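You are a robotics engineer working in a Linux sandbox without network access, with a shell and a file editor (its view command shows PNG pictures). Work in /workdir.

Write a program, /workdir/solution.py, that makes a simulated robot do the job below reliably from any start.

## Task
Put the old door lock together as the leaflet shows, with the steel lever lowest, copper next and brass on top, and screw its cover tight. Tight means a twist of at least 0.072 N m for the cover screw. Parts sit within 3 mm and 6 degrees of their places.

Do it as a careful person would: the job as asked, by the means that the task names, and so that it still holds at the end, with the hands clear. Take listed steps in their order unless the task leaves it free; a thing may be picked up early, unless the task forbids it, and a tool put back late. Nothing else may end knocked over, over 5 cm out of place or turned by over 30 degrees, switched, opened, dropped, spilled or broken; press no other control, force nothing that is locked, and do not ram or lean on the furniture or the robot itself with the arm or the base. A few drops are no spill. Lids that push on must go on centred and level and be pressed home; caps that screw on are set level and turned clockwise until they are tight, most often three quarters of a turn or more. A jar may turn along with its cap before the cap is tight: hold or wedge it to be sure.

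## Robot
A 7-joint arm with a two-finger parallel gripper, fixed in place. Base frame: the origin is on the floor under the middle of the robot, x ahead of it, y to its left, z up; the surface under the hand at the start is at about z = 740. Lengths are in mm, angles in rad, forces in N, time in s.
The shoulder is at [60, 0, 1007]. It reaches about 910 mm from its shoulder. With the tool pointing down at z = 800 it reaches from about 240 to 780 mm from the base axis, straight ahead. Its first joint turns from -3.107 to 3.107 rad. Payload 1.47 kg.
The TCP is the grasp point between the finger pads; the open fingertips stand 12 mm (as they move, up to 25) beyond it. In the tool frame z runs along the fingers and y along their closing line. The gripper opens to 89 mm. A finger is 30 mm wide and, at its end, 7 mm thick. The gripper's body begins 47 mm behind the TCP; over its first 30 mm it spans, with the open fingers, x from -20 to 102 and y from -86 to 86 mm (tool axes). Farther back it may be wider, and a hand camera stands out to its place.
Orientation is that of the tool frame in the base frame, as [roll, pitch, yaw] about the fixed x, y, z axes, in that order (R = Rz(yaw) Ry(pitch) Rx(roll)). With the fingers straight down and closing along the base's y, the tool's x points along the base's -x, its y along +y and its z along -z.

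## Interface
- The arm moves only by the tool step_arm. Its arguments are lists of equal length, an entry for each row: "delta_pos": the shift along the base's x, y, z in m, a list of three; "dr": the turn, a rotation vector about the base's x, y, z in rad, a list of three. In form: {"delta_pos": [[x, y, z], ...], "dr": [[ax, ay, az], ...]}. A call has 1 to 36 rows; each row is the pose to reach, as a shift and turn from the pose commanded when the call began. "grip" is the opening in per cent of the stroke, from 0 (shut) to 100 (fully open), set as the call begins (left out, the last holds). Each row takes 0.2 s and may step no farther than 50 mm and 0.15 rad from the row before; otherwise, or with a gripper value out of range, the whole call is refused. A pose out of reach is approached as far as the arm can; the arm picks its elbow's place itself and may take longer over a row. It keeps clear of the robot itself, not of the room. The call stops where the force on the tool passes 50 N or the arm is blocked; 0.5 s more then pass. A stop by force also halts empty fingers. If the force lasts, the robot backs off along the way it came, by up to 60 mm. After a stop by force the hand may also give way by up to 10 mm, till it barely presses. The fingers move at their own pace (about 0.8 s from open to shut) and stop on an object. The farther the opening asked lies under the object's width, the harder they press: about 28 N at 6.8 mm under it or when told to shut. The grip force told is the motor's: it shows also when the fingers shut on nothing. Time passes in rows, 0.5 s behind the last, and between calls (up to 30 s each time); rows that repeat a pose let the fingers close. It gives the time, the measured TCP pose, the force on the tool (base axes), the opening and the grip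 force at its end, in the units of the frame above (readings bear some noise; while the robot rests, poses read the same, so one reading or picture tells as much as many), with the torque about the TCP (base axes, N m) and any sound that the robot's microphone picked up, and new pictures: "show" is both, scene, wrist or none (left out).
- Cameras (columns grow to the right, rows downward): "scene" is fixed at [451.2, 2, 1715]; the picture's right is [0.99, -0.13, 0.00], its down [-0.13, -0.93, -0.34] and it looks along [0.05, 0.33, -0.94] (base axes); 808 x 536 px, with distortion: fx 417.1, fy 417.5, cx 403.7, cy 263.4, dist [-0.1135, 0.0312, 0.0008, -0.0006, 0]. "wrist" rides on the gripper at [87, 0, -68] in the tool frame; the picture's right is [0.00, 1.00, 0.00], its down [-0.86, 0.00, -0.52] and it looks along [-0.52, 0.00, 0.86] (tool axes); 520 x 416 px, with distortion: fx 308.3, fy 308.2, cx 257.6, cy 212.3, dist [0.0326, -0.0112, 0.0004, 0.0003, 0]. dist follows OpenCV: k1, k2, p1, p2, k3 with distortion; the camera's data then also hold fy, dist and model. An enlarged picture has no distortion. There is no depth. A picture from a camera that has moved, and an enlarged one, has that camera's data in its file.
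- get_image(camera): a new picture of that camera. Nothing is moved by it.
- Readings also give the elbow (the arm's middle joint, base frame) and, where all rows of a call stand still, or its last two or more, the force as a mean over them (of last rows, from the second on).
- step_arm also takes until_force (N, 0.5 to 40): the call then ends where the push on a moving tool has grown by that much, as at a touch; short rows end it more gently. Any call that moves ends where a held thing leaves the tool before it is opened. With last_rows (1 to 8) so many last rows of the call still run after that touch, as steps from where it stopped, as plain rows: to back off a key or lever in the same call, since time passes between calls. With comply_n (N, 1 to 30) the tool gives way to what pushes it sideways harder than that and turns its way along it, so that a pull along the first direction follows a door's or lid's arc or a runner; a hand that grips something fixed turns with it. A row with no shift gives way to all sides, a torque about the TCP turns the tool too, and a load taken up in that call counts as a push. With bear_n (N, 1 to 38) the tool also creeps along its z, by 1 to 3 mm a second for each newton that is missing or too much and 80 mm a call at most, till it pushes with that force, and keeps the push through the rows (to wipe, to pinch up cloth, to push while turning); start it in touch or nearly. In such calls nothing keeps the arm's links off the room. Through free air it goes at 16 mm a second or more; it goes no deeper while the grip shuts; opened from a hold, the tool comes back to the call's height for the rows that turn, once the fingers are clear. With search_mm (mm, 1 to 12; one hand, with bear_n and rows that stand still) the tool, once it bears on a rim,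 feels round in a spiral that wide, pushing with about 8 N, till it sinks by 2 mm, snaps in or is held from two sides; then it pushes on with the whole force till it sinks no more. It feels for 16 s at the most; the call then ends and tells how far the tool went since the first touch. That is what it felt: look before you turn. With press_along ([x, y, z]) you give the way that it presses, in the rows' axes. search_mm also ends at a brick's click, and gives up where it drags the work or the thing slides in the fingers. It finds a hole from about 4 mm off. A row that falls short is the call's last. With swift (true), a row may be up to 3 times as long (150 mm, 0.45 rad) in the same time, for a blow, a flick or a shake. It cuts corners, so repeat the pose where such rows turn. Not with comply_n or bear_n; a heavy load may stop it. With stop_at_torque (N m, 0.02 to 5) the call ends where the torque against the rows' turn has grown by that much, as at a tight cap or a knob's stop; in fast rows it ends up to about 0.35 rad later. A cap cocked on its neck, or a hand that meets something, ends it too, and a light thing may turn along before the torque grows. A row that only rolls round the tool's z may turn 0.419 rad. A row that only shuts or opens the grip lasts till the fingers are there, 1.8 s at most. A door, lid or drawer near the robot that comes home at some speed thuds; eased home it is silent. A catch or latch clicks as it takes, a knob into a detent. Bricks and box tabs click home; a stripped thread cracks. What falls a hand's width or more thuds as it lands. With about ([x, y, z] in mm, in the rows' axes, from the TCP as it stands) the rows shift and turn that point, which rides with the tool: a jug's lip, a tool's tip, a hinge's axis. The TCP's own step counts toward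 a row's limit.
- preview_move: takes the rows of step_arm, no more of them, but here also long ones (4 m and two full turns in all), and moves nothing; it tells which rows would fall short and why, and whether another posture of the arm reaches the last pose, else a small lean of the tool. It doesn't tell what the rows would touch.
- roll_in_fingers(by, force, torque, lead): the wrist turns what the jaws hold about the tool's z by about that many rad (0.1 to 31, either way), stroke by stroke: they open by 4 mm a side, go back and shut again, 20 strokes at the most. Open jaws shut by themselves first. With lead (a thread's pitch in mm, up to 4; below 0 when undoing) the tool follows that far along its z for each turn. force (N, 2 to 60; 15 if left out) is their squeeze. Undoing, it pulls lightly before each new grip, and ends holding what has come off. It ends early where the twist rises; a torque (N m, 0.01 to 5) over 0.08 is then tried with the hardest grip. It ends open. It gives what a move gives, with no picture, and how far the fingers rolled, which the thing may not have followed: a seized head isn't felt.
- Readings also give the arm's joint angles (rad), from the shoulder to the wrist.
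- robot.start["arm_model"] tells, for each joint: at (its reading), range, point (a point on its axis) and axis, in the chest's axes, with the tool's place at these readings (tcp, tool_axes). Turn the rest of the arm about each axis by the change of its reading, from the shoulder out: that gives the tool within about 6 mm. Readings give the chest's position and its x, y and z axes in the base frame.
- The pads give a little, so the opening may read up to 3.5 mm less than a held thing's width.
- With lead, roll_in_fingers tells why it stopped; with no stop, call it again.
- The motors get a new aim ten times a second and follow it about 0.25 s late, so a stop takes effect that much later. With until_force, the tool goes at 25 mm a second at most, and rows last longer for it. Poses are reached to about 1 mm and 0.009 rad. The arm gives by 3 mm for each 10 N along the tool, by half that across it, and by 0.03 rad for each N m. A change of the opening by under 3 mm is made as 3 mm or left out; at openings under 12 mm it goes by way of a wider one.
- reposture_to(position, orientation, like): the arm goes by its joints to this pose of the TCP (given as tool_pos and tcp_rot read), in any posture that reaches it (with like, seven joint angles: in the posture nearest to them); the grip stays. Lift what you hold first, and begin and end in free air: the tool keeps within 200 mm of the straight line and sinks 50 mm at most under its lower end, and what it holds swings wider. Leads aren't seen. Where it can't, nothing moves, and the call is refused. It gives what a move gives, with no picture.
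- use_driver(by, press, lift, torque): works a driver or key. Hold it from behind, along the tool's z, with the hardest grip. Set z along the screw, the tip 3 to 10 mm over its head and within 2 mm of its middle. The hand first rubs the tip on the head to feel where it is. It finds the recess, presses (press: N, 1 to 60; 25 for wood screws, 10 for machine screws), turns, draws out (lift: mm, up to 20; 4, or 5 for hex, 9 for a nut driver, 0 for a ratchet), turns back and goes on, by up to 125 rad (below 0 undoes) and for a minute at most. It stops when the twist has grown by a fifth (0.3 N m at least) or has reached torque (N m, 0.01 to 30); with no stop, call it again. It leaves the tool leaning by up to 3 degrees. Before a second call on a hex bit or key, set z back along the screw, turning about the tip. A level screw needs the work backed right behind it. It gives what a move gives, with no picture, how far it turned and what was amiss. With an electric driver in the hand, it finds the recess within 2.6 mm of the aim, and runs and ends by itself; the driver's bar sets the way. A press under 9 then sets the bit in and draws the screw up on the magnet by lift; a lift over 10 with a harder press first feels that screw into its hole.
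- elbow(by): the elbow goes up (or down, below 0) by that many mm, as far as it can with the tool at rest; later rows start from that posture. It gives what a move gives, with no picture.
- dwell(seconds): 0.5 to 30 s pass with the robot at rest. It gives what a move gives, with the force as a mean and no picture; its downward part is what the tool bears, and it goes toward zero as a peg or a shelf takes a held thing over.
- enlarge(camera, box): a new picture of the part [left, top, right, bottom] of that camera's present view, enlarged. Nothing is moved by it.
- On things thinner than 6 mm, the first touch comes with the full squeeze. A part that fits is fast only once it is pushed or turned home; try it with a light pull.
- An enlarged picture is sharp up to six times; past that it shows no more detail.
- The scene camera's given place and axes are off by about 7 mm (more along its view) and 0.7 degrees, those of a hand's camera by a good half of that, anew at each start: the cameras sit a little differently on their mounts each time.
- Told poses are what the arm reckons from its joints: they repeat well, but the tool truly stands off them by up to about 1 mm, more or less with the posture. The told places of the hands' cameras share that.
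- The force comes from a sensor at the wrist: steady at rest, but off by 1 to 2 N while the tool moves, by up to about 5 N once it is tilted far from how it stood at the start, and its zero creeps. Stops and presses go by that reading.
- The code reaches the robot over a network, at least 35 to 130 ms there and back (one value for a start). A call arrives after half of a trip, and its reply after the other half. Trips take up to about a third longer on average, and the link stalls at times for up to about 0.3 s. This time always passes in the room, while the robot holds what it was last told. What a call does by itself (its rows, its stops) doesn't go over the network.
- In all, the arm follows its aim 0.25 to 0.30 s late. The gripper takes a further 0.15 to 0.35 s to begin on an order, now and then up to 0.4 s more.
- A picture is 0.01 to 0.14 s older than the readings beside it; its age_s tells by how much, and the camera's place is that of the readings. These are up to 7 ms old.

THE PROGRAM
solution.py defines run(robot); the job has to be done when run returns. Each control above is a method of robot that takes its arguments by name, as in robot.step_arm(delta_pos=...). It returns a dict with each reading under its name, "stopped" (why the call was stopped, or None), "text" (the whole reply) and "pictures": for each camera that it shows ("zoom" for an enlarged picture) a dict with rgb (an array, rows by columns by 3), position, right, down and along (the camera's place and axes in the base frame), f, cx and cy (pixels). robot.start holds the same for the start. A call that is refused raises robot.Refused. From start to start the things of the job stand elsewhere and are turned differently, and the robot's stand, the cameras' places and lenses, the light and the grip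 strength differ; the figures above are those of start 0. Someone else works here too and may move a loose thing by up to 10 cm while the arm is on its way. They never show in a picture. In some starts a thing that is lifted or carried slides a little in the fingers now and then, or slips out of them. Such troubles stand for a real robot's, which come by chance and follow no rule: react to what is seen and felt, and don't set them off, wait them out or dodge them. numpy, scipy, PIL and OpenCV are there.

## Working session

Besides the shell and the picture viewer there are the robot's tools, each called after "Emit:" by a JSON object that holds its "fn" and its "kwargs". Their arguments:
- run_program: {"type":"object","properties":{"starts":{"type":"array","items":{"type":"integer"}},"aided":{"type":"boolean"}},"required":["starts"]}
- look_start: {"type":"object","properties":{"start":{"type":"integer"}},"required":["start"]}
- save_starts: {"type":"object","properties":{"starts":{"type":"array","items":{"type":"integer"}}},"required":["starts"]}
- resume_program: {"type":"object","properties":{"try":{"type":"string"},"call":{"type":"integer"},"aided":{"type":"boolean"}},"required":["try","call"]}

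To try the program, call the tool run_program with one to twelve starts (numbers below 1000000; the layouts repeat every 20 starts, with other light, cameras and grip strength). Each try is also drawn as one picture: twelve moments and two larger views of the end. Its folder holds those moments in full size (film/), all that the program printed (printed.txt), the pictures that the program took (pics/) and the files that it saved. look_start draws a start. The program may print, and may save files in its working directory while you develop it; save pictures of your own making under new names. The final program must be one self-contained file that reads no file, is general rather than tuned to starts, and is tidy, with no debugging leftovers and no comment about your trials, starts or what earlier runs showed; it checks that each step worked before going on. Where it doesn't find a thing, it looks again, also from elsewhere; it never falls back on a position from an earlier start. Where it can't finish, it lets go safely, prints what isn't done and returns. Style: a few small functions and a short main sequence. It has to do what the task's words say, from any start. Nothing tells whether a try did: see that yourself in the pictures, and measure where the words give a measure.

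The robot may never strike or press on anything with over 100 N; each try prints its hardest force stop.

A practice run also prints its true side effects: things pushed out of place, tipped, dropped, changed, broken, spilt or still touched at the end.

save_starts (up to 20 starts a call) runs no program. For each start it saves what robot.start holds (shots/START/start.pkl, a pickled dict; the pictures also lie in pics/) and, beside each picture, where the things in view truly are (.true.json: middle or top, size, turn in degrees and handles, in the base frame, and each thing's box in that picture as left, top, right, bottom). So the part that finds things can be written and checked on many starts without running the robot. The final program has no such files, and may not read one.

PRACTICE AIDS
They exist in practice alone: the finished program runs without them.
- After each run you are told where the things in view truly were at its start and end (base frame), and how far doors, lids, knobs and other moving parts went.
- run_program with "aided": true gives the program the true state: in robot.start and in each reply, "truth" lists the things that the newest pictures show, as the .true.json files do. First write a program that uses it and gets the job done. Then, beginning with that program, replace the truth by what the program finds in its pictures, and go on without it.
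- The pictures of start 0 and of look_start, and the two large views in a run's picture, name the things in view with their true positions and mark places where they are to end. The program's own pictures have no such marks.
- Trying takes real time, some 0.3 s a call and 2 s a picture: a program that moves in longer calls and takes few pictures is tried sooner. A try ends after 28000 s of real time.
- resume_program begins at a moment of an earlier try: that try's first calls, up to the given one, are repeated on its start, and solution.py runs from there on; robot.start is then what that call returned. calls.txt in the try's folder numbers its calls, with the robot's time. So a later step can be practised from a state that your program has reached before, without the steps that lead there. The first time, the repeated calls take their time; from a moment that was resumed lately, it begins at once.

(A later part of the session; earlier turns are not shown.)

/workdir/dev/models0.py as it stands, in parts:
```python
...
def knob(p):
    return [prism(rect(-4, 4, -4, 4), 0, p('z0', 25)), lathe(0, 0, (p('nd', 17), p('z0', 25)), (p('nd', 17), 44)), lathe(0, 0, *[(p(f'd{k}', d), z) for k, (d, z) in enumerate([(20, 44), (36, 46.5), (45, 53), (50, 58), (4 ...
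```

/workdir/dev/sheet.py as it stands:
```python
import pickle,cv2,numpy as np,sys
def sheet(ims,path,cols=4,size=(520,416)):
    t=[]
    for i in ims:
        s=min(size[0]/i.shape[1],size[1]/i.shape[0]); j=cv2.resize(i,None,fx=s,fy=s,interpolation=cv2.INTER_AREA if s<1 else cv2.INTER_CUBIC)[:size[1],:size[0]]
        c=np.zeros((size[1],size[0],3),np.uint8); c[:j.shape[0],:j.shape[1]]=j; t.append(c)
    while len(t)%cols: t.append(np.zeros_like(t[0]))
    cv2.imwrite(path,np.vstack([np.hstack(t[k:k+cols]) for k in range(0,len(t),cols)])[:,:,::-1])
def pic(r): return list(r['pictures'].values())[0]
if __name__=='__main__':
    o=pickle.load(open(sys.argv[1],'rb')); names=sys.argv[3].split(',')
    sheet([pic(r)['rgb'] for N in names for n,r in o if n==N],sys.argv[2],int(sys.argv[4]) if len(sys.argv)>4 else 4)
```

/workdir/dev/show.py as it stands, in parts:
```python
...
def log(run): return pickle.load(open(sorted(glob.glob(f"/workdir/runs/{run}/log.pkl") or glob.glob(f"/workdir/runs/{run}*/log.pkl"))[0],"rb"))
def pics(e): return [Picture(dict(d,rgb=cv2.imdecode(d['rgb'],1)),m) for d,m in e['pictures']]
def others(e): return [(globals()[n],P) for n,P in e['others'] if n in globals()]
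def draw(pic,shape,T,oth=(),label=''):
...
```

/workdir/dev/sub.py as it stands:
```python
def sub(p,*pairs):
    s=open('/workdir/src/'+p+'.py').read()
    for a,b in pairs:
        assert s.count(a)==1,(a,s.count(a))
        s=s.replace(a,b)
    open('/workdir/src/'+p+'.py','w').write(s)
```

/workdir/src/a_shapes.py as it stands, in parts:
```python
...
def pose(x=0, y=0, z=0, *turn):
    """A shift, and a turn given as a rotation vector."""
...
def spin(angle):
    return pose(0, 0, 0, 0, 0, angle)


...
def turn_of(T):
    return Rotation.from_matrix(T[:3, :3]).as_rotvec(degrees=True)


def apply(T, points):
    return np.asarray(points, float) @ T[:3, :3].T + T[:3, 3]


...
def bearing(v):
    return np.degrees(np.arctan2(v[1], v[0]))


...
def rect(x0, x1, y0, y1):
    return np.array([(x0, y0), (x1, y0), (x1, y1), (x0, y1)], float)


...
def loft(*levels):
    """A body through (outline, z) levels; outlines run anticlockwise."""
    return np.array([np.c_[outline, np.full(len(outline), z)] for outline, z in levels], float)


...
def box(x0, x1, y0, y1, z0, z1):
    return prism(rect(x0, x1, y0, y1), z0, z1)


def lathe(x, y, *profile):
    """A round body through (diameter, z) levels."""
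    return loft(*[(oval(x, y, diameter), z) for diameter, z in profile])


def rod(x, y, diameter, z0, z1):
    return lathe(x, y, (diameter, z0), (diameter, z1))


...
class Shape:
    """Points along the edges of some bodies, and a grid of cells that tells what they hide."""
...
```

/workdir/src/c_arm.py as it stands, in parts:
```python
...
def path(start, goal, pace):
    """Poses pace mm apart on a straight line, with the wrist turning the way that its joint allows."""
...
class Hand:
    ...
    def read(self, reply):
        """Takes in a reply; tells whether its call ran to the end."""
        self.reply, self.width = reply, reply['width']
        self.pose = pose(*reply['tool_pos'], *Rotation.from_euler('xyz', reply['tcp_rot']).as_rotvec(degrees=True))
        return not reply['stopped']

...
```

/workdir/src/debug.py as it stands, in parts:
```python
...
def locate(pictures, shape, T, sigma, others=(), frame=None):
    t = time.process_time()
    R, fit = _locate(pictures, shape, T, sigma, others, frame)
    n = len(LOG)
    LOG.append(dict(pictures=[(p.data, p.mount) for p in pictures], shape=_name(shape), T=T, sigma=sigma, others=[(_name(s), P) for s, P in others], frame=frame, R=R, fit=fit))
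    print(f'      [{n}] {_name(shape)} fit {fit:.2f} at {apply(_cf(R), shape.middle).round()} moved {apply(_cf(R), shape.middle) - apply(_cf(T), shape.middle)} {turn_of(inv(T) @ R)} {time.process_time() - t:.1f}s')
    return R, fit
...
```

View /workdir/pics/a.png

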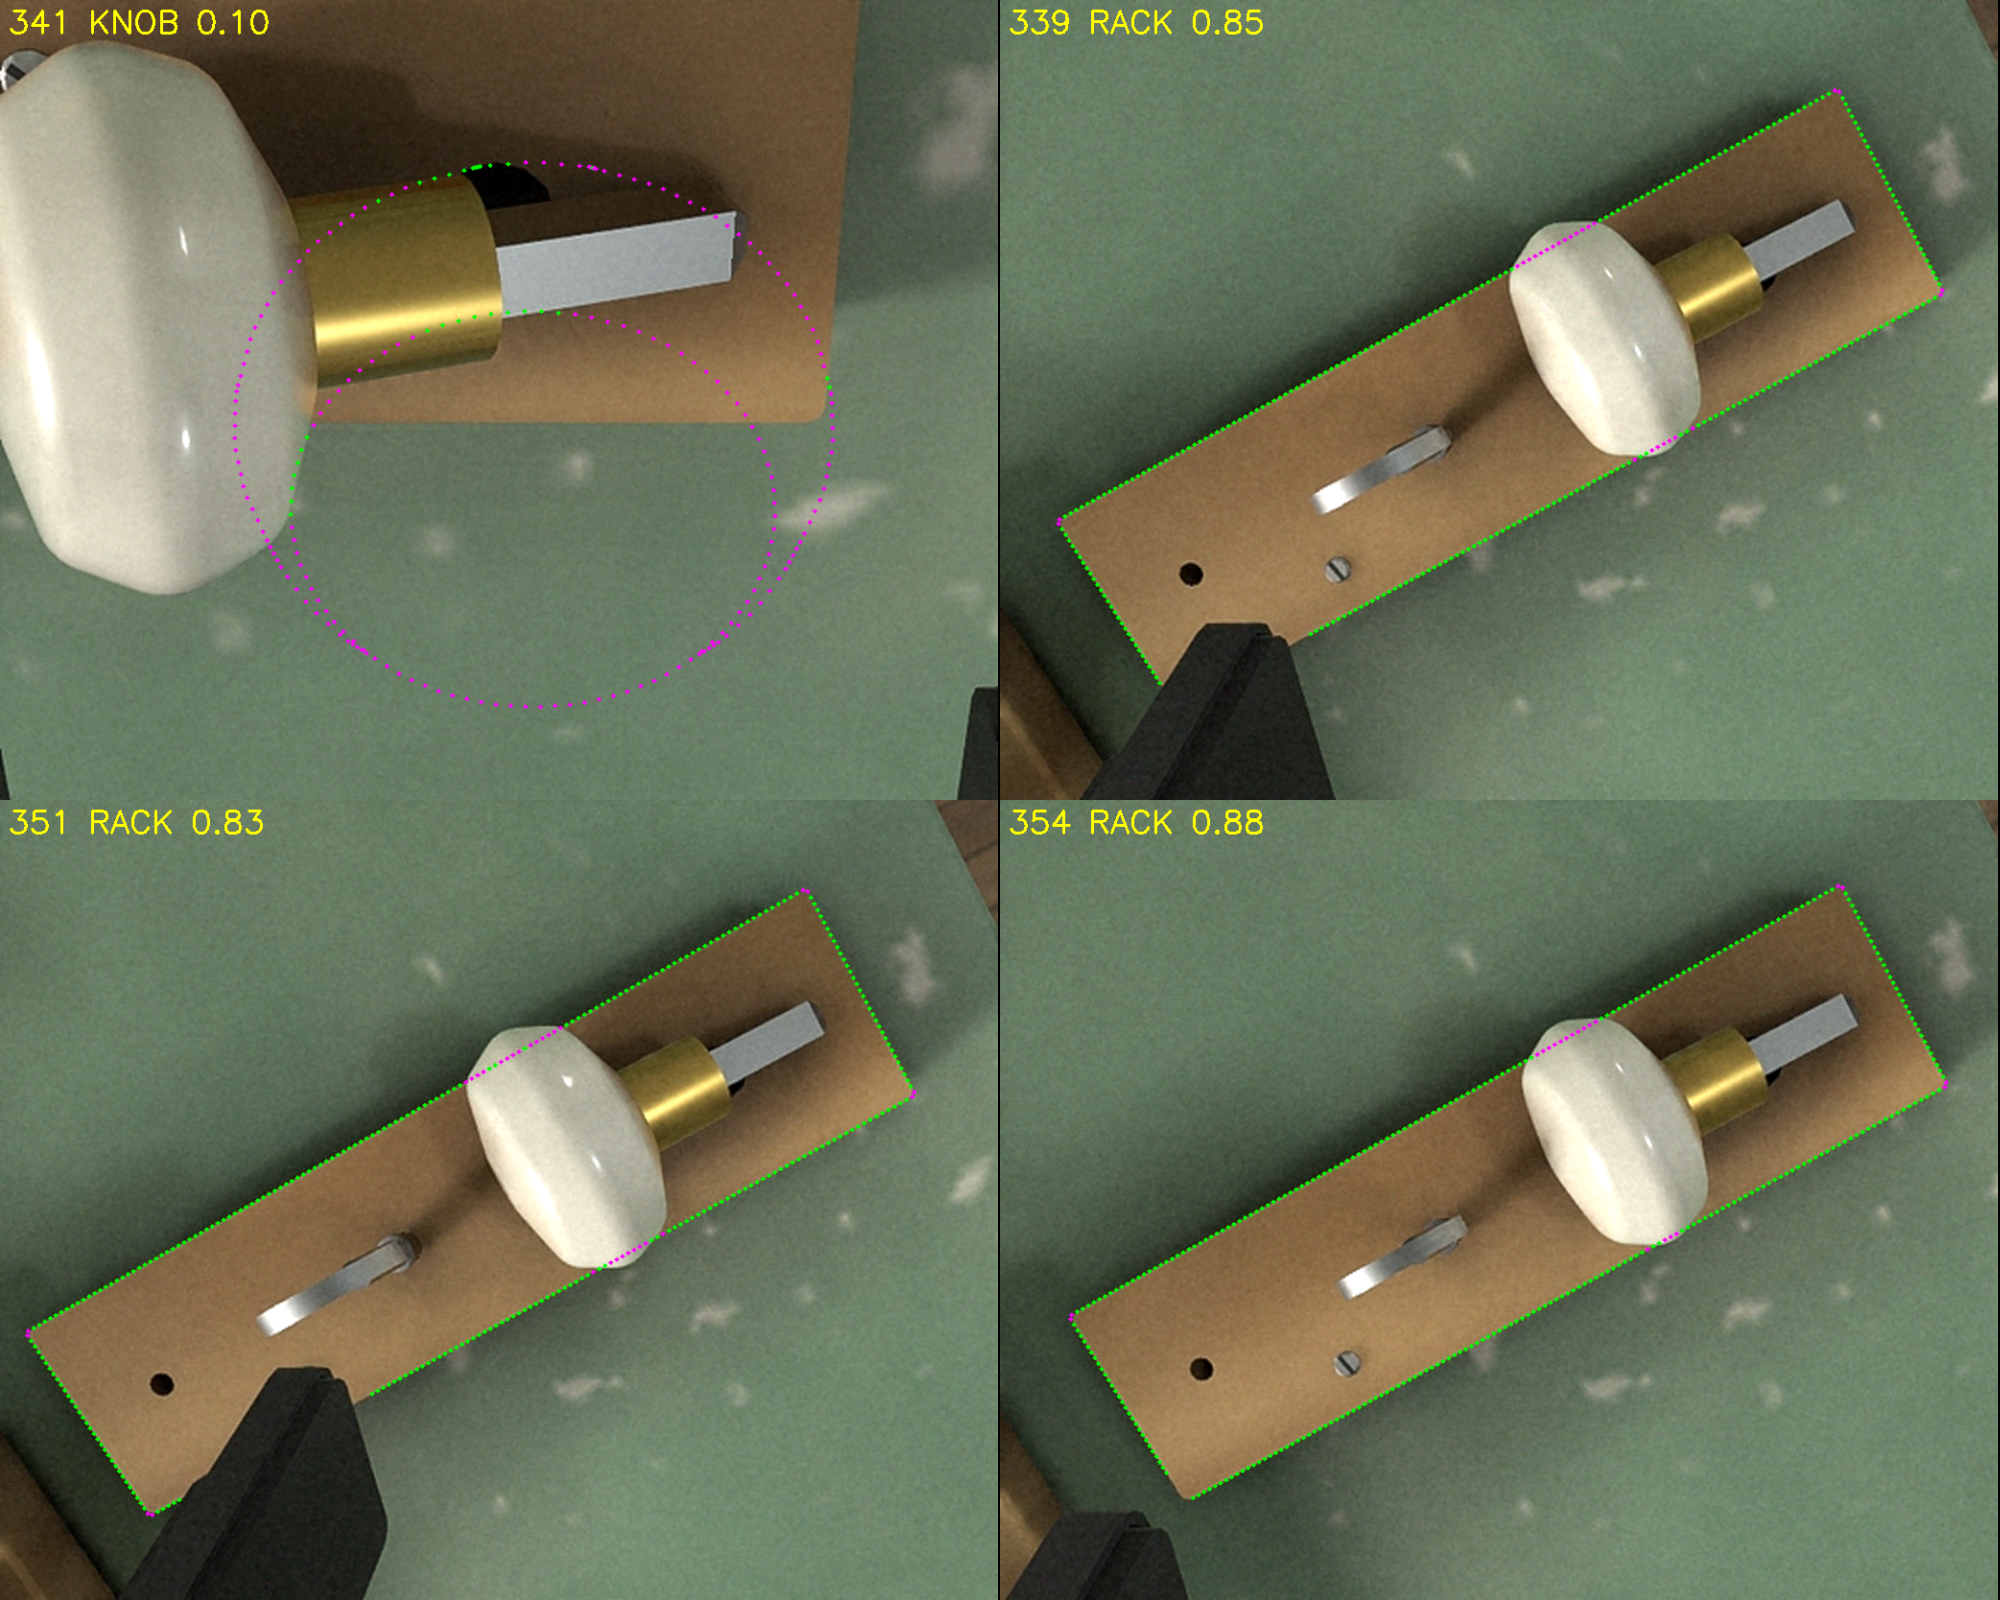

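```bash
cd /workdir; for s in 34 37 38 22 23 25 26 27 31 39; do f=runs/018_start$s/printed.txt; n=$(grep -n '== put screw [0-9]' $f | head -1 | cut -d: -f1); echo "# $s"; sed -n "$n,+10p" $f | grep -E 'lowered|SCREW fit|COVER' | tail -4 | cut -c1-120; grep stroke $f | awk '{printf "%s ", $NF}' ; echo; grep -c '== sweep' $f; done
```

```text
# 34
      [163] COVER fit 0.61 at [ 0.  0. 24.] moved [0.42 0.24 0.41] [-0.   -0.01  0.21] 0.3s
   lowered -0.14 [-0.18  0.13] t 528.7 F [0.1, -0.7, 0.5] M [0.05, -0.01, 0.02] w 8.8
      [164] SCREW fit 0.72 at [-36.   9.  19.] moved [-0.14  0.11  0.02] [-0.04 -0.02  0.01] 0.2s
      [165] SCREW fit 0.68 at [-36.   9.  19.] moved [0.21 0.07 0.  ] [0. 0. 0.] 0.1s
8.8 8.8 8.8 8.8 9.2 8.8 8.8 8.8 9.2 8.8 8.8 8.8 9.2 8.8 8.8 9.2 8.8 8.8 8.8 8.8 8.8 8.8 8.8 8.8 8.8 8.8 8.8 8.8 8.8 8.8 8.8 8.8 
2
# 37
      [186] SCREW fit 0.58 at [-36.   9.  36.] moved [ 0.08 -0.16 -0.05] [-0.19 -0.66  0.  ] 0.1s
      [187] COVER fit 0.50 at [ 0.  1. 24.] moved [ 0.3   0.92 -0.22] [ 0.02  0.01 -0.01] 0.5s
   lowered 6.17 [-0.1  0.5] t 612.1 F [-0.2, -0.2, -0.3] M [0.02, -0.03, 0.0] w 8.9
      [188] SCREW fit 0.71 at [-35.   9.  19.] moved [ 0.27 -0.46  0.31] [ 0.02 -0.    0.  ] 0.2s
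8.9 8.9 8.9 8.9 8.9 8.9 8.9 8.9 9.2 8.9 8.9 8.9 9.2 8.9 8.9 8.9 9.2 8.9 8.9 9.2 9.2 8.9 8.9 8.9 8.9 8.9 8.9 8.9 8.9 8.9 8.9 8.9 
2
# 38
      [160] SCREW fit 0.62 at [-36.   9.  37.] moved [0.14 0.06 0.04] [0.04 0.03 0.01] 0.1s
      [161] COVER fit 0.60 at [-0.  0. 24.] moved [-0.14  0.03  0.12] [-0.01  0.03 -0.11] 0.6s
   lowered 10.61 [ 0.54 -0.16] t 513.4 F [-0.2, -0.4, 0.2] M [0.05, -0.02, 0.01] w 8.7
      [162] SCREW fit 0.67 at [-36.   9.  19.] moved [0.22 0.25 0.23] [-0.08 -0.04  0.  ] 0.2s
8.7 8.7 8.7 9.3 8.7 8.7 8.7 9.3 8.7 8.7 8.7 9.3 8.7 8.7 8.7 8.7 8.7 8.7 8.7 8.7 8.7 8.7 8.7 8.7 8.7 8.7 8.7 8.7 8.7 8.7 8.7 8.7 
2
# 22
      [175] SCREW fit 0.59 at [-37.   9.  37.] moved [0.18 0.28 0.02] [-0.04 -0.05 -0.  ] 0.2s
      [176] COVER fit 0.55 at [ 0.  1. 24.] moved [0.27 0.72 0.09] [ 0.02 -0.   -0.17] 0.6s
   lowered 10.36 [0.9  0.62] t 574.8 F [-0.5, -0.6, 0.7] M [0.05, -0.06, 0.0] w 8.8
      [177] SCREW fit 0.73 at [-36.   9.  19.] moved [ 0.15 -0.34  0.26] [-0.03 -0.01  0.  ] 0.2s
8.8 8.8 8.8 8.8 8.8 8.8 8.8 8.8 8.8 9.2 8.8 8.8 8.8 8.8 9.2 9.2 8.8 8.8 8.8 9.2 8.8 8.8 8.8 8.8 8.8 8.8 8.8 8.8 8.8 8.8 8.8 8.8 
2
# 23
      [178] COVER fit 0.45 at [ 0.  1. 24.] moved [ 0.13  0.51 -0.14] [0.01 0.03 0.12] 0.5s
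   lowered 0.66 [-0.58  0.35] t 572.9 F [0.3, -0.6, 1.2] M [-0.03, 0.03, -0.01] w 8.8
      [179] SCREW fit 0.70 at [-36.   9.  19.] moved [-0.08 -0.41  0.2 ] [ 0.07 -0.08  0.01] 0.2s
      [180] SCREW fit 0.65 at [-36.   9.  19.] moved [0.15 0.09 0.  ] [-0.  0. -0.] 0.2s
8.8 8.8 8.8 9.2 8.8 8.8 8.8 9.2 8.8 8.8 9.2 9.2 8.8 8.8 8.8 8.8 8.8 8.8 8.8 8.8 8.8 8.8 8.8 8.8 8.8 8.8 8.8 8.8 8.8 8.8 8.8 5.6 
2
# 25
      [178] SCREW fit 0.48 at [-36.   9.  36.] moved [ 0.01 -0.24 -0.02] [ 0.02 -0.26  0.  ] 0.2s
      [179] COVER fit 0.56 at [-0. -0. 24.] moved [-0.34 -0.13  0.36] [ 0.01 -0.02 -0.15] 0.5s
   lowered 10.67 [ 0.42 -0.5 ] t 504.9 F [0.4, -0.1, 0.2] M [0.03, 0.05, 0.0] w 8.8
      [180] SCREW fit 0.69 at [-36.   9.  19.] moved [0.21 0.   0.16] [-0.07 -0.02  0.  ] 0.2s
8.8 8.8 8.8 9.2 8.8 8.8 8.8 9.2 8.8 8.8 8.8 9.2 8.8 8.8 9.2 8.8 9.2 8.8 8.8 8.8 8.8 8.8 8.8 8.8 8.8 8.8 8.8 8.8 8.8 8.8 8.8 8.8 
2
# 26
      [176] SCREW fit 0.60 at [-36.   9.  36.] moved [ 0.07  0.36 -0.05] [-0.3  -0.44  0.01] 0.2s
      [177] COVER fit 0.53 at [-0. -0. 24.] moved [-0.25 -0.07  0.13] [-0.01  0.01  0.02] 0.5s
   lowered 10.74 [0.21 0.  ] t 553.2 F [0.3, 0.2, 0.4] M [-0.01, 0.0, 0.0] w 8.9
      [178] SCREW fit 0.69 at [-36.   9.  19.] moved [0.28 0.1  0.21] [-0.08 -0.01  0.  ] 0.2s
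8.9 8.9 8.9 8.9 9.2 8.9 8.9 8.9 9.2 8.9 8.9 8.9 9.2 8.9 8.9 8.9 9.2 9.2 8.9 8.9 8.9 8.9 8.9 8.9 8.9 8.9 8.9 8.9 8.9 8.9 8.9 8.9 
2
# 27
      [172] SCREW fit 0.63 at [-36.   9.  37.] moved [ 0.26  0.24 -0.03] [ 0.01 -0.33  0.02] 0.1s
      [173] COVER fit 0.54 at [ 0.  1. 24.] moved [ 0.34  0.54 -0.17] [0.03 0.01 0.05] 0.5s
   lowered 11.47 [ 0.72 -0.56] t 531.3 F [0.6, 0.1, -0.1] M [-0.06, 0.05, 0.02] w 9.0
      [174] SCREW fit 0.66 at [-36.   9.  19.] moved [ 0.01 -0.31  0.17] [-0.02 -0.03 -0.01] 0.2s
9.0 9.0 9.0 9.0 9.4 9.0 9.0 9.0 9.4 9.0 9.0 9.0 9.4 9.0 9.0 9.0 9.0 9.4 9.0 9.0 9.0 9.0 9.0 9.0 9.0 9.0 9.0 9.0 9.0 9.0 9.0 9.0 
2
# 31
      [163] COVER fit 0.55 at [ 0.  1. 24.] moved [0.41 0.51 0.17] [ 0.02 -0.02 -0.1 ] 0.4s
   lowered 0.03 [-0.63 -0.73] t 520.7 F [-1.7, -3.3, 2.5] M [-0.02, 0.05, 0.01] w 8.8
      [164] SCREW fit 0.68 at [-36.   9.  19.] moved [-0.13 -0.27  0.08] [-0.04 -0.07 -0.01] 0.1s
      [165] SCREW fit 0.69 at [-36.   9.  19.] moved [0.12 0.16 0.  ] [-0.  0.  0.] 0.1s
8.8 8.8 8.8 8.8 8.8 8.8 8.8 8.8 8.8 8.8 8.8 8.8 8.8 8.8 8.8 8.8 8.8 8.8 8.8 9.2 8.8 9.2 8.8 8.8 8.8 8.8 8.8 8.8 8.8 8.8 8.8 8.8 
4
# 39
      [288] COVER fit 0.52 at [-0.  1. 24.] moved [-0.12  0.66  0.01] [ 0.   -0.   -0.02] 0.2s
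   lowered -0.02 [-0.56 -0.09] t 769.3 F [-1.1, -3.0, 1.2] M [-0.14, 0.02, -0.03] w 8.8
      [289] SCREW fit 0.68 at [-36.   9.  19.] moved [ 0.2 -0.4  0.3] [-0.   -0.01 -0.01] 0.1s
      [290] SCREW fit 0.62 at [-36.   9.  19.] moved [0.09 0.04 0.  ] [0. 0. 0.] 0.1s
8.8 8.8 8.8 8.8 9.2 8.8 8.8 8.8 9.2 8.8 8.8 8.8 9.2 8.8 8.8 8.8 8.8 8.8 8.8 8.8 8.8 8.8 8.8 8.8 8.8 8.8 8.8 8.8 8.8 8.8 8.8 8.8 
2
```

```bash
cd /workdir; cat > dev/knobfit.py <<'EOF'
import sys
sys.path.insert(0,'/workdir/dev')
from show import *
L=log('018_start39')
P=[pics(L[n])[0] for n in (341,339,351,354)]
rack=L[339]['R']
print(rack[:3,3],bearing(rack[:3,0]))
def make(p):
    return Shape([loft((rect(-3.2,3.2,-3.2,3.2),0),(rect(-4,4,-4,4),p[0]),(rect(-4,4,-4,4),27.5)), rod(0, 0, p[1], p[2], 44),
              lathe(0, 0, (18, p[3]), (p[4], p[5]), (p[6], p[7]), (p[8], p[9]), (p[10], p[11]), (p[12], p[13]), (p[14], p[15]),(2,74))])
p=np.array([1.2,17.8,27.5,44, 33,46, 45,52, 50.4,59, 45.5,66, 38.5,71, 20,73.5])
sh=make(p)
best=(None,0)
if rack[0,0]<0: rack=rack@spin(180)
for yaw in (-6,0,6):
  T=rack@pose(92,0,28)@spin(yaw)@pose(0,0,0,0,-70,0)
  R,f=locate(P[1:],sh,T,[12,12,3,3,3,4],(),rack@pose(55,0,40))
  R,f=locate(P[1:],sh,R,[3,3,3,3,3,8])
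  R,f=locate(P,sh,R,[1,1,1,1,1,2])
  print(f,apply(R,sh.middle),R[:3,2])
  if f>best[1]: best=R,f
R=best[0]
pickle.dump((R,),open('/tmp/knob.pkl','wb'))
sheet([draw(q,sh,R) for q in P[:2]],'/workdir/pics/a.png',2,(1000,800))
EOF
python3 dev/knobfit.py
```

```text
[621.41 240.75 740.98] -45.108848938753894
0.46544191264412765 [660.28 202.79 780.34] [-0.66  0.68  0.33]
0.4725719668268507 [660.3  202.77 780.29] [-0.65  0.68  0.34]
0.4659872007972009 [660.28 202.8  780.33] [-0.66  0.68  0.33]
```

View /workdir/pics/a.png

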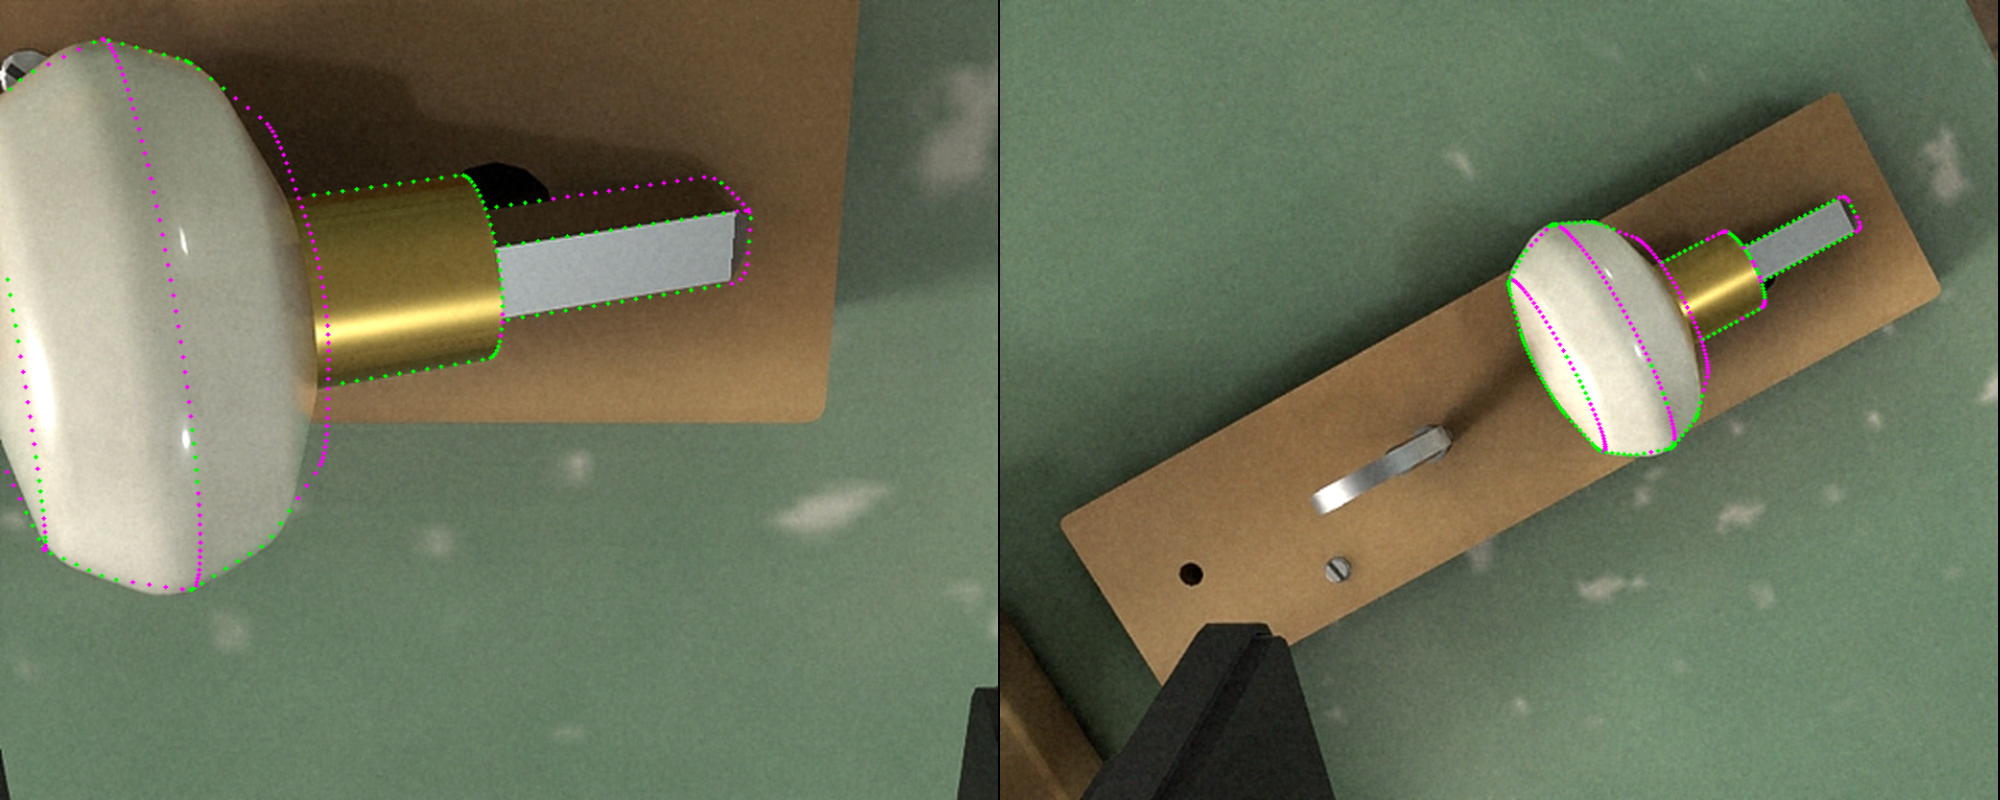

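```bash
cd /workdir; cat > /tmp/e.py <<'EOF'
import sys; sys.path.insert(0,'/workdir/dev')
from sub import sub
sub('a_shapes',('''KNOB = Shape([box(-4, 4, -4, 4, 0, 27.5), rod(0, 0, 17.8, 27.5, 44),
              lathe(0, 0, (20, 44), (33, 46), (45, 52), (50.4, 58), (50.4, 60), (45.5, 66), (38.5, 71), (20, 74))])''',
'''KNOB = Shape([lathe(0, 0, (4, 0), (7, 1.6)), box(-4, 4, -4, 4, 1.6, 27.5), rod(0, 0, 17.8, 27.5, 45),
              lathe(0, 0, (18, 45), (43, 51.4), (45.6, 52.8), (50.2, 58.3), (50.2, 59.7), (39.5, 70.3), (36.5, 71.4),
                    (20, 73.6))])'''))
EOF
python3 /tmp/e.py; cat > dev/meas.py <<'EOF'
"""meas.py SHAPE run... : the in-hand measurement again, with the present code"""
import sys
sys.path.insert(0,'/workdir/dev')
from show import *
import time
def best(f): return max(f,key=lambda x:x[1])
ims=[]
for run in sys.argv[2:]:
    L=log(run)
    for n,e in enumerate(L):
        if e['shape'].startswith(sys.argv[1]) and list(e['sigma'])==[4,1,4,1,6,2]:
            sh=globals()[e['shape']]; P=pics(e); O=others(e); fr=e['frame']; T=e['T']
            steady=[1, 0.8, 0.5, 0.7, 1.2, 1.2]
            t=time.time()
            found=locate(P,sh,T,steady,O,fr); s=[found[1]]
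            for sigma in [4,1,4,1,6,2],[2,3,3,6,2,2]:
                R,_=locate(P,sh,found[0],sigma,O,fr)
                R,f=locate(P,sh,R,steady,O,fr); s.append(f)
                if f>found[1]*1.12: found=R,f
            R=found[0]; tip=apply(inv(fr)@R,[0,0,0])-apply(inv(fr)@T,[0,0,0])
            print(run,n,'old',round(L[n+1]['fit'],2),round(L[n+2]['fit'],2),'new',np.array(s),'origin moved',tip,turn_of(inv(fr)@R@inv(T)@fr),round(time.time()-t,1))
            ims.append(draw(P[0],sh,R,O,f'{n} {found[1]:.2f}'))
sheet(ims[:12],'/workdir/pics/a.png',4,(500,400))
EOF
python3 dev/meas.py KNOB 018_start39 018_start34 018_start37 018_start23 018_start26
```

```text
018_start39 330 old 0.47 0.43 new [0.61 0.67 0.67] origin moved [-0.07 -0.44 -0.12] [-0.7  -0.52  0.1 ] 0.8
018_start39 333 old 0.35 0.3 new [0.38 0.45 0.5 ] origin moved [-9.82 -0.08  3.4 ] [-0.67 -7.29  0.19] 0.9
018_start39 336 old 0.31 0.22 new [0.27 0.38 0.43] origin moved [-10.6    7.58   3.76] [-7.75 -7.83  1.12] 0.9
018_start34 205 old 0.56 0.55 new [0.74 0.74 0.74] origin moved [-0.31  0.05 -0.12] [ 0.01 -0.36 -0.01] 0.8
018_start34 208 old 0.51 0.51 new [0.66 0.67 0.67] origin moved [-0.16 -0.06 -0.3 ] [-0.06 -0.56  0.02] 0.9
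018_start37 229 old 0.45 0.45 new [0.63 0.66 0.66] origin moved [ 0.25 -0.29 -0.01] [-0.42 -0.55  0.07] 1.0
018_start37 232 old 0.45 0.45 new [0.61 0.63 0.64] origin moved [-0.16  0.09 -0.66] [-0.34 -0.31  0.04] 1.2
018_start23 220 old 0.49 0.45 new [0.63 0.66 0.66] origin moved [-0.06 -0.06 -0.05] [-0.54 -0.19  0.14] 1.1
018_start23 223 old 0.44 0.43 new [0.58 0.59 0.59] origin moved [-0.26  0.1  -0.37] [-0.25 -0.34  0.16] 1.3
018_start26 219 old 0.47 0.44 new [0.66 0.67 0.68] origin moved [-0.45 -0.19  0.25] [-0.01 -0.57  0.04] 1.0
018_start26 222 old 0.42 0.44 new [0.6  0.61 0.6 ] origin moved [-0.44  0.15 -0.05] [-0.08 -0.71  0.08] 1.1
```

View /workdir/pics/a.png

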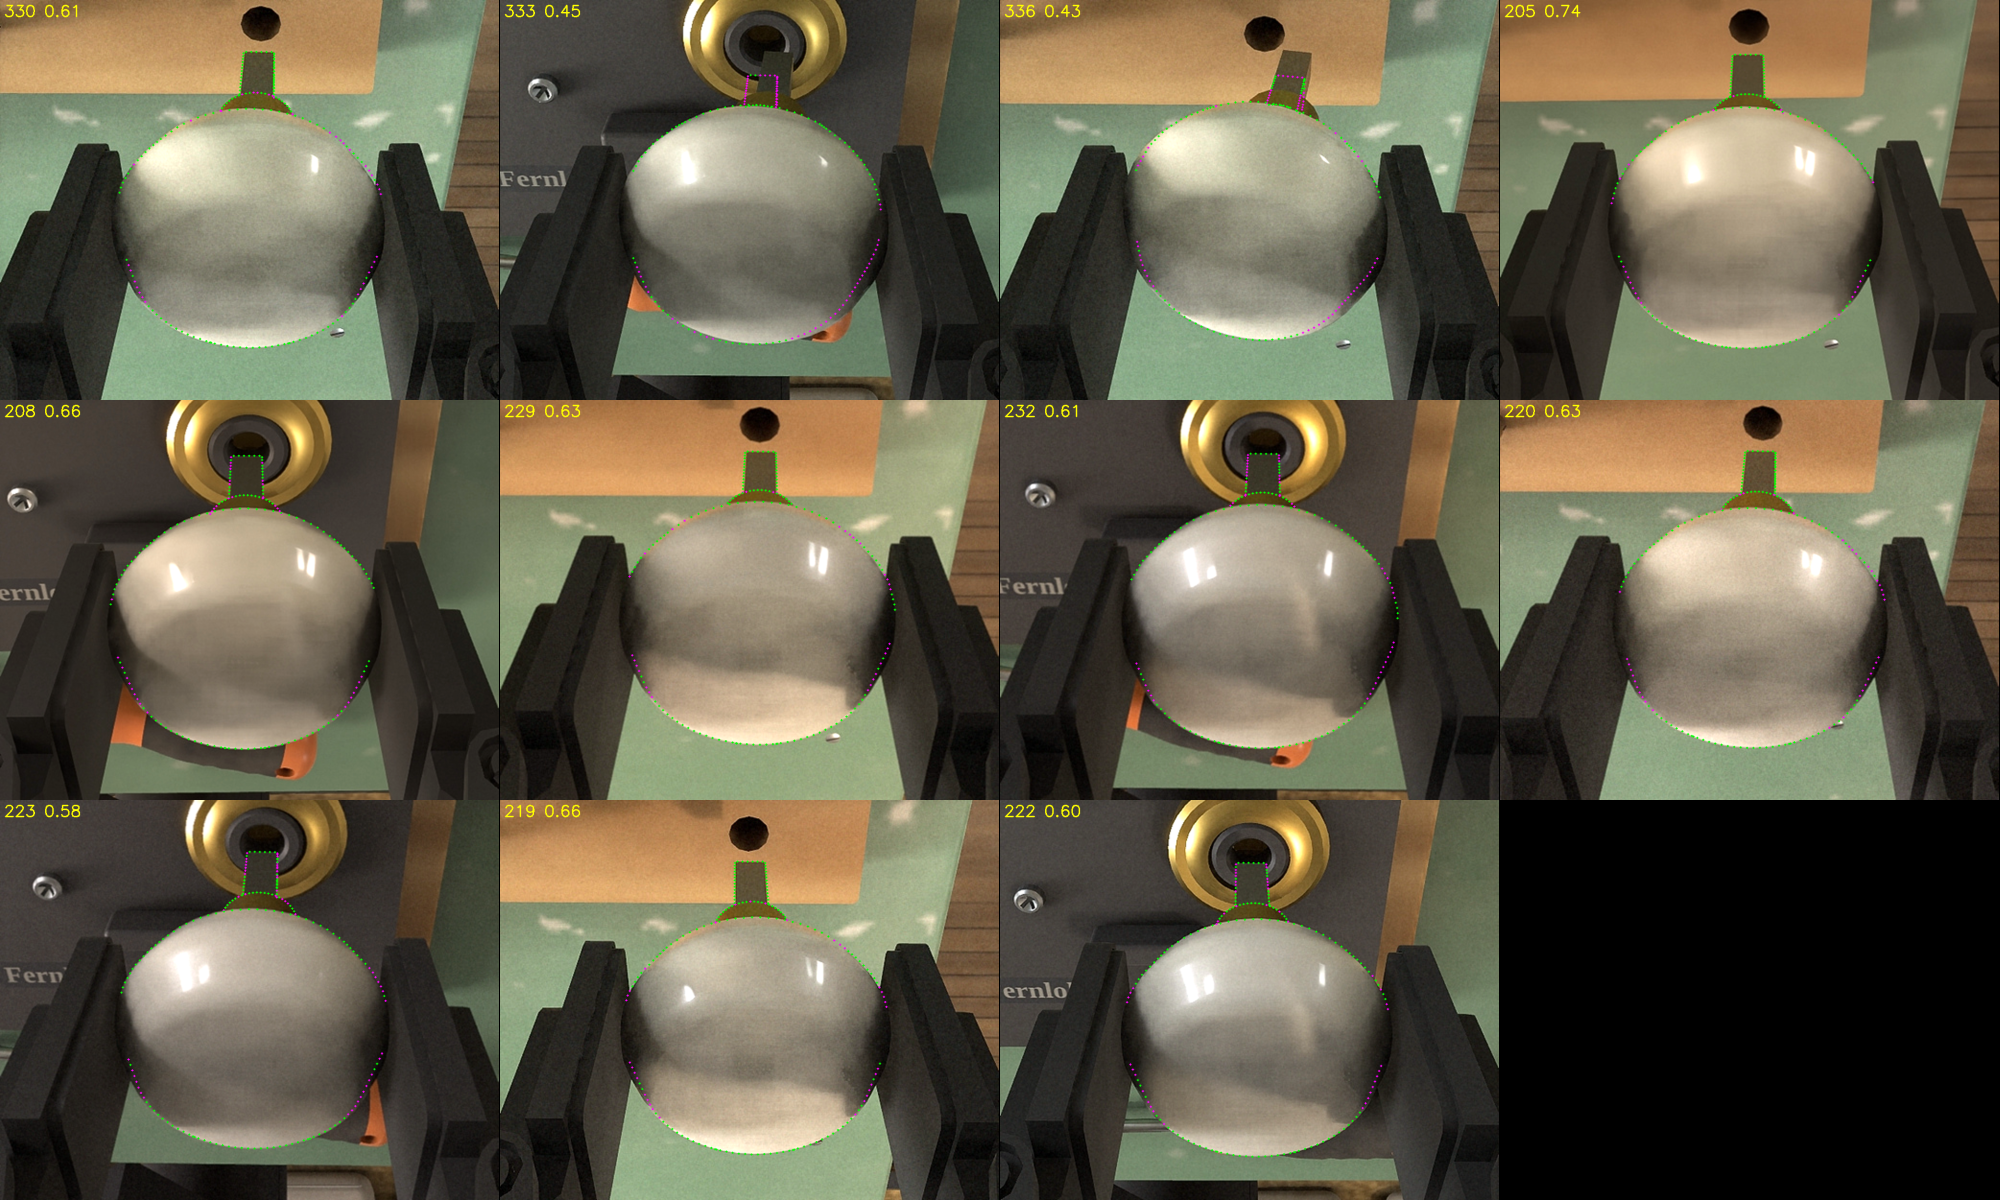

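```bash
cd /workdir; python3 - <<'EOF'
s=open('dev/meas.py').read()
a=s.index("            found=locate(P,sh,T,steady,O,fr); s="); b=s.index("            R=found[0]")
s=s[:a]+'''            found=locate(P,sh,T,steady,O,fr); s=[found[1]]
            for _ in range(3):
                slid=[locate(P,sh,locate(P,sh,found[0],sigma,O,fr)[0],steady,O,fr) for sigma in ([4,1,4,1,6,2],[2,3,3,6,2,2])]
                s+=[f for _,f in slid]
                if best(slid)[1]<1.12*found[1]: break
                found=best(slid)
'''+s[b:]
s=s.replace("print(run,n,","(len(s)>3 or len(sys.argv)<5) and print(run,n,").replace("            ims.append(","            if len(s)>3: ims.append(")
open('dev/meas.py','w').write(s)
EOF
python3 dev/meas.py "" 018_start39 018_start31 015_start13 018_start37
```

```text
018_start39 227 old 0.19 0.17 new [0.17 0.17 0.27 0.31 0.27 0.32 0.31] origin moved [-7.92 -5.24  2.06] [-1.7   1.98  0.64] 2.3
018_start39 282 old 0.77 0.68 new [0.67 0.76 0.72 0.77 0.77] origin moved [-0.59 -0.12 -0.26] [-0.16 -2.28 -0.02] 0.7
018_start39 297 old 0.73 0.6 new [0.6  0.72 0.62 0.72 0.72] origin moved [-11.54   0.45   6.44] [ 0.05 -5.03 -0.52] 3.6
018_start39 313 old 0.54 0.52 new [0.52 0.69 0.69 0.7  0.7 ] origin moved [-8.44 -1.72 -1.27] [ 0.24 -3.54  0.04] 3.6
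018_start39 333 old 0.35 0.3 new [0.38 0.45 0.59 0.59 0.59] origin moved [-0.2   4.3   0.71] [-4.38 -0.6   0.71] 2.4
018_start39 336 old 0.31 0.22 new [0.27 0.38 0.63 0.63 0.63] origin moved [-0.2   9.26  0.8 ] [-9.15 -0.66  1.61] 2.3
018_start31 211 old 0.25 0.06 new [0.06 0.24 0.1  0.27 0.26] origin moved [ 5.73  0.06 11.15] [-0.13  9.8  -0.1 ] 1.9
018_start31 249 old 0.77 0.65 new [0.64 0.76 0.76 0.76 0.76] origin moved [-0.91  0.14  2.32] [ 0.09 -2.08 -0.07] 2.4
015_start13 131 old 0.18 0.16 new [0.15 0.25 0.31 0.32 0.32] origin moved [-0.33 -3.67  1.19] [-2.83 -0.95 -0.29] 2.2
015_start13 162 old 0.61 0.53 new [0.53 0.62 0.61 0.63 0.58] origin moved [-1.44  0.37  0.38] [-0.93 -1.99 -0.09] 1.0
015_start13 203 old 0.77 0.62 new [0.61 0.76 0.71 0.78 0.78] origin moved [0.74 0.32 3.13] [-0.25  1.75  0.5 ] 4.4
```

View /workdir/pics/a.png

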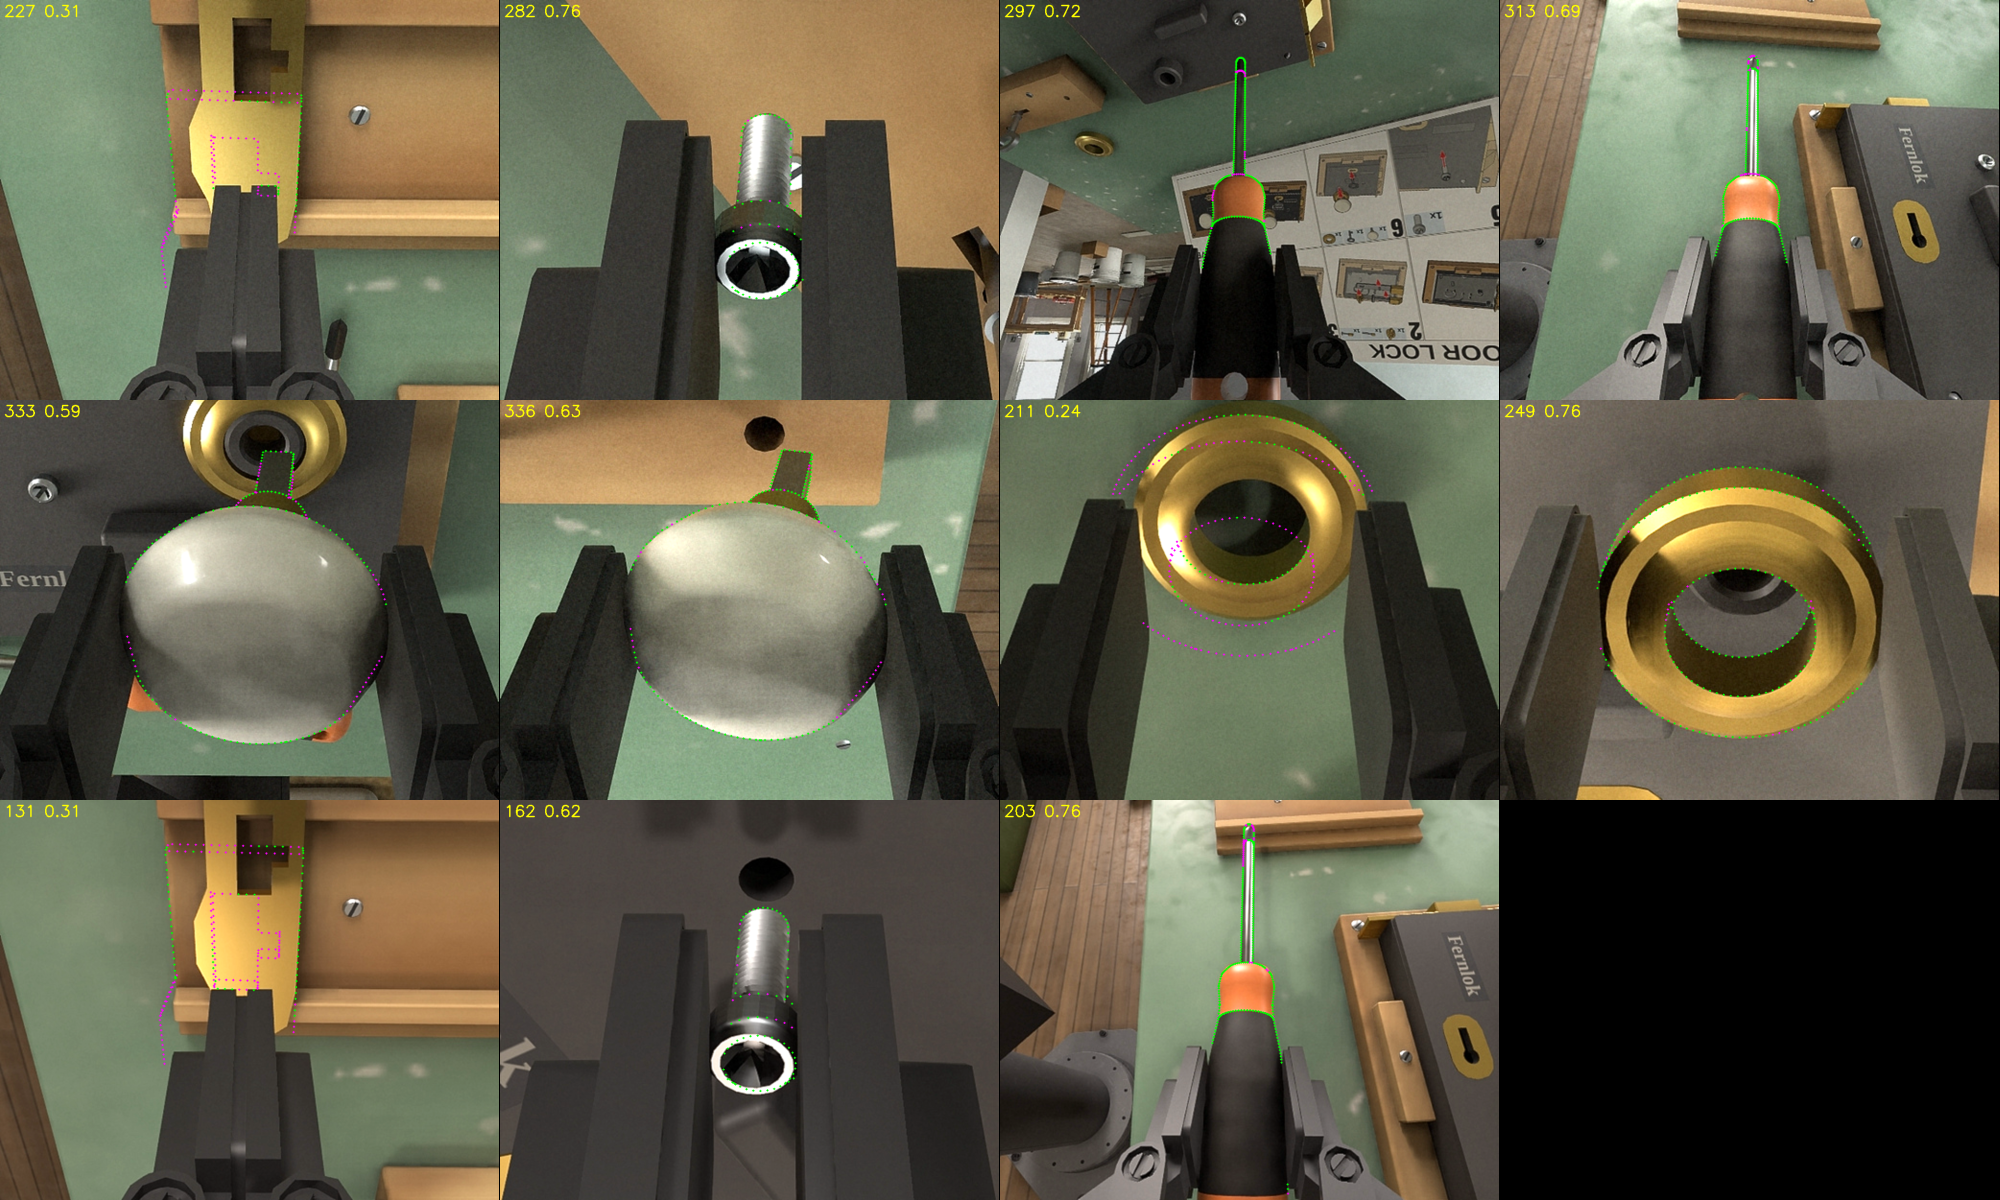

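```bash
cd /workdir; cat dev/scores.py; ls runs/018_start35/pics | sed -n '1,6p'; grep -c enlarge runs/018_start35/calls.txt; grep -n enlarge runs/018_start35/calls.txt | grep '0, 0, 520, 416' | cut -c1-120
```

```text
import sys,glob,json,re,time
sys.path.insert(0,'/workdir/dev')
exec(''.join(open(f'/workdir/src/{f}.py').read() for f in ('a_shapes','b_vision','c_arm','d_job')))
for s in map(int,sys.argv[1].split(',')):
    d=f'/workdir/runs/015_start{s}'; txt=open(d+'/printed.txt').read()
    v=list(map(float,re.findall(r'-?\d+\.?\d*',[l for l in txt.split('\n') if l.startswith('calibrated')][0])))
    case=pose(*v[:3])@spin(v[3]); mount=pose(*v[4:10])
    truth={t['name']:t for t in json.load(open(f'/workdir/shots/{s}/pics/000_scene.true.json'))['things']}
    P=[]
    for f in sorted(glob.glob(d+'/pics/*zoom.json'),key=lambda f:int(f.split('/')[-1].split('_')[0])):
        j=json.load(open(f))
        if j['f']<330 and abs(j['position'][2]-1041)<8: P.append(dict(j,rgb=cv2.imread(f[:-4]+'png')[:,:,::-1].copy()))
    parts=lock_parts(None); drv=Thing('screwdriver',DRIVER,lies=(0, 0, 7.5, 0, -2.7, 0))
    names={'hub':'spindle hub','cover':'lock cover','rose':'knob rose','screwdriver':'cross screwdriver'}
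    out=[]
    for t in [*parts,drv]:
        n=names.get(t.name,t.name)
        if t.in_rack or n not in truth or t.name in('copper lever','brass lever'): continue
        c=np.array(truth[n]['centre'])
        k=min(range(min(6,len(P))),key=lambda k:norm(np.array(P[k]['position'])[:2]-c[:2]))
        pic=Picture(P[k],mount); spot=pose(*pic.camera[:2,3],v[2]-FLOOR)@spin(v[3])
        lying=pose(*-t.shape.middle[:2])@pose(*t.lies); r=[]
        for b in 0,1:
            if b: pic.blot(CASE,case)
            G=guesses(pic,t.shape,spot,spot@lying,np.array([75,60,.1,.1,.1,1e3]),(),6)[0]
            hit=[i for i,(sc,x) in enumerate(G) if norm((spot@pose(*x))[:2,3]-c[:2])<12]
            false=max([sc for i,(sc,x) in enumerate(G) if i not in hit]+[0])
            r.append(f'{hit[0]}:{G[hit[0]][0]:.2f}/{false:.2f}' if hit else f'-/{false:.2f}')
        out.append(f'{t.name[:5]} {r[0]} {r[1]}')
    print(s,' | '.join(out),flush=True)
000_scene.json
000_scene.png
000_wrist.json
000_wrist.png
003_zoom.json
003_zoom.png
114
```

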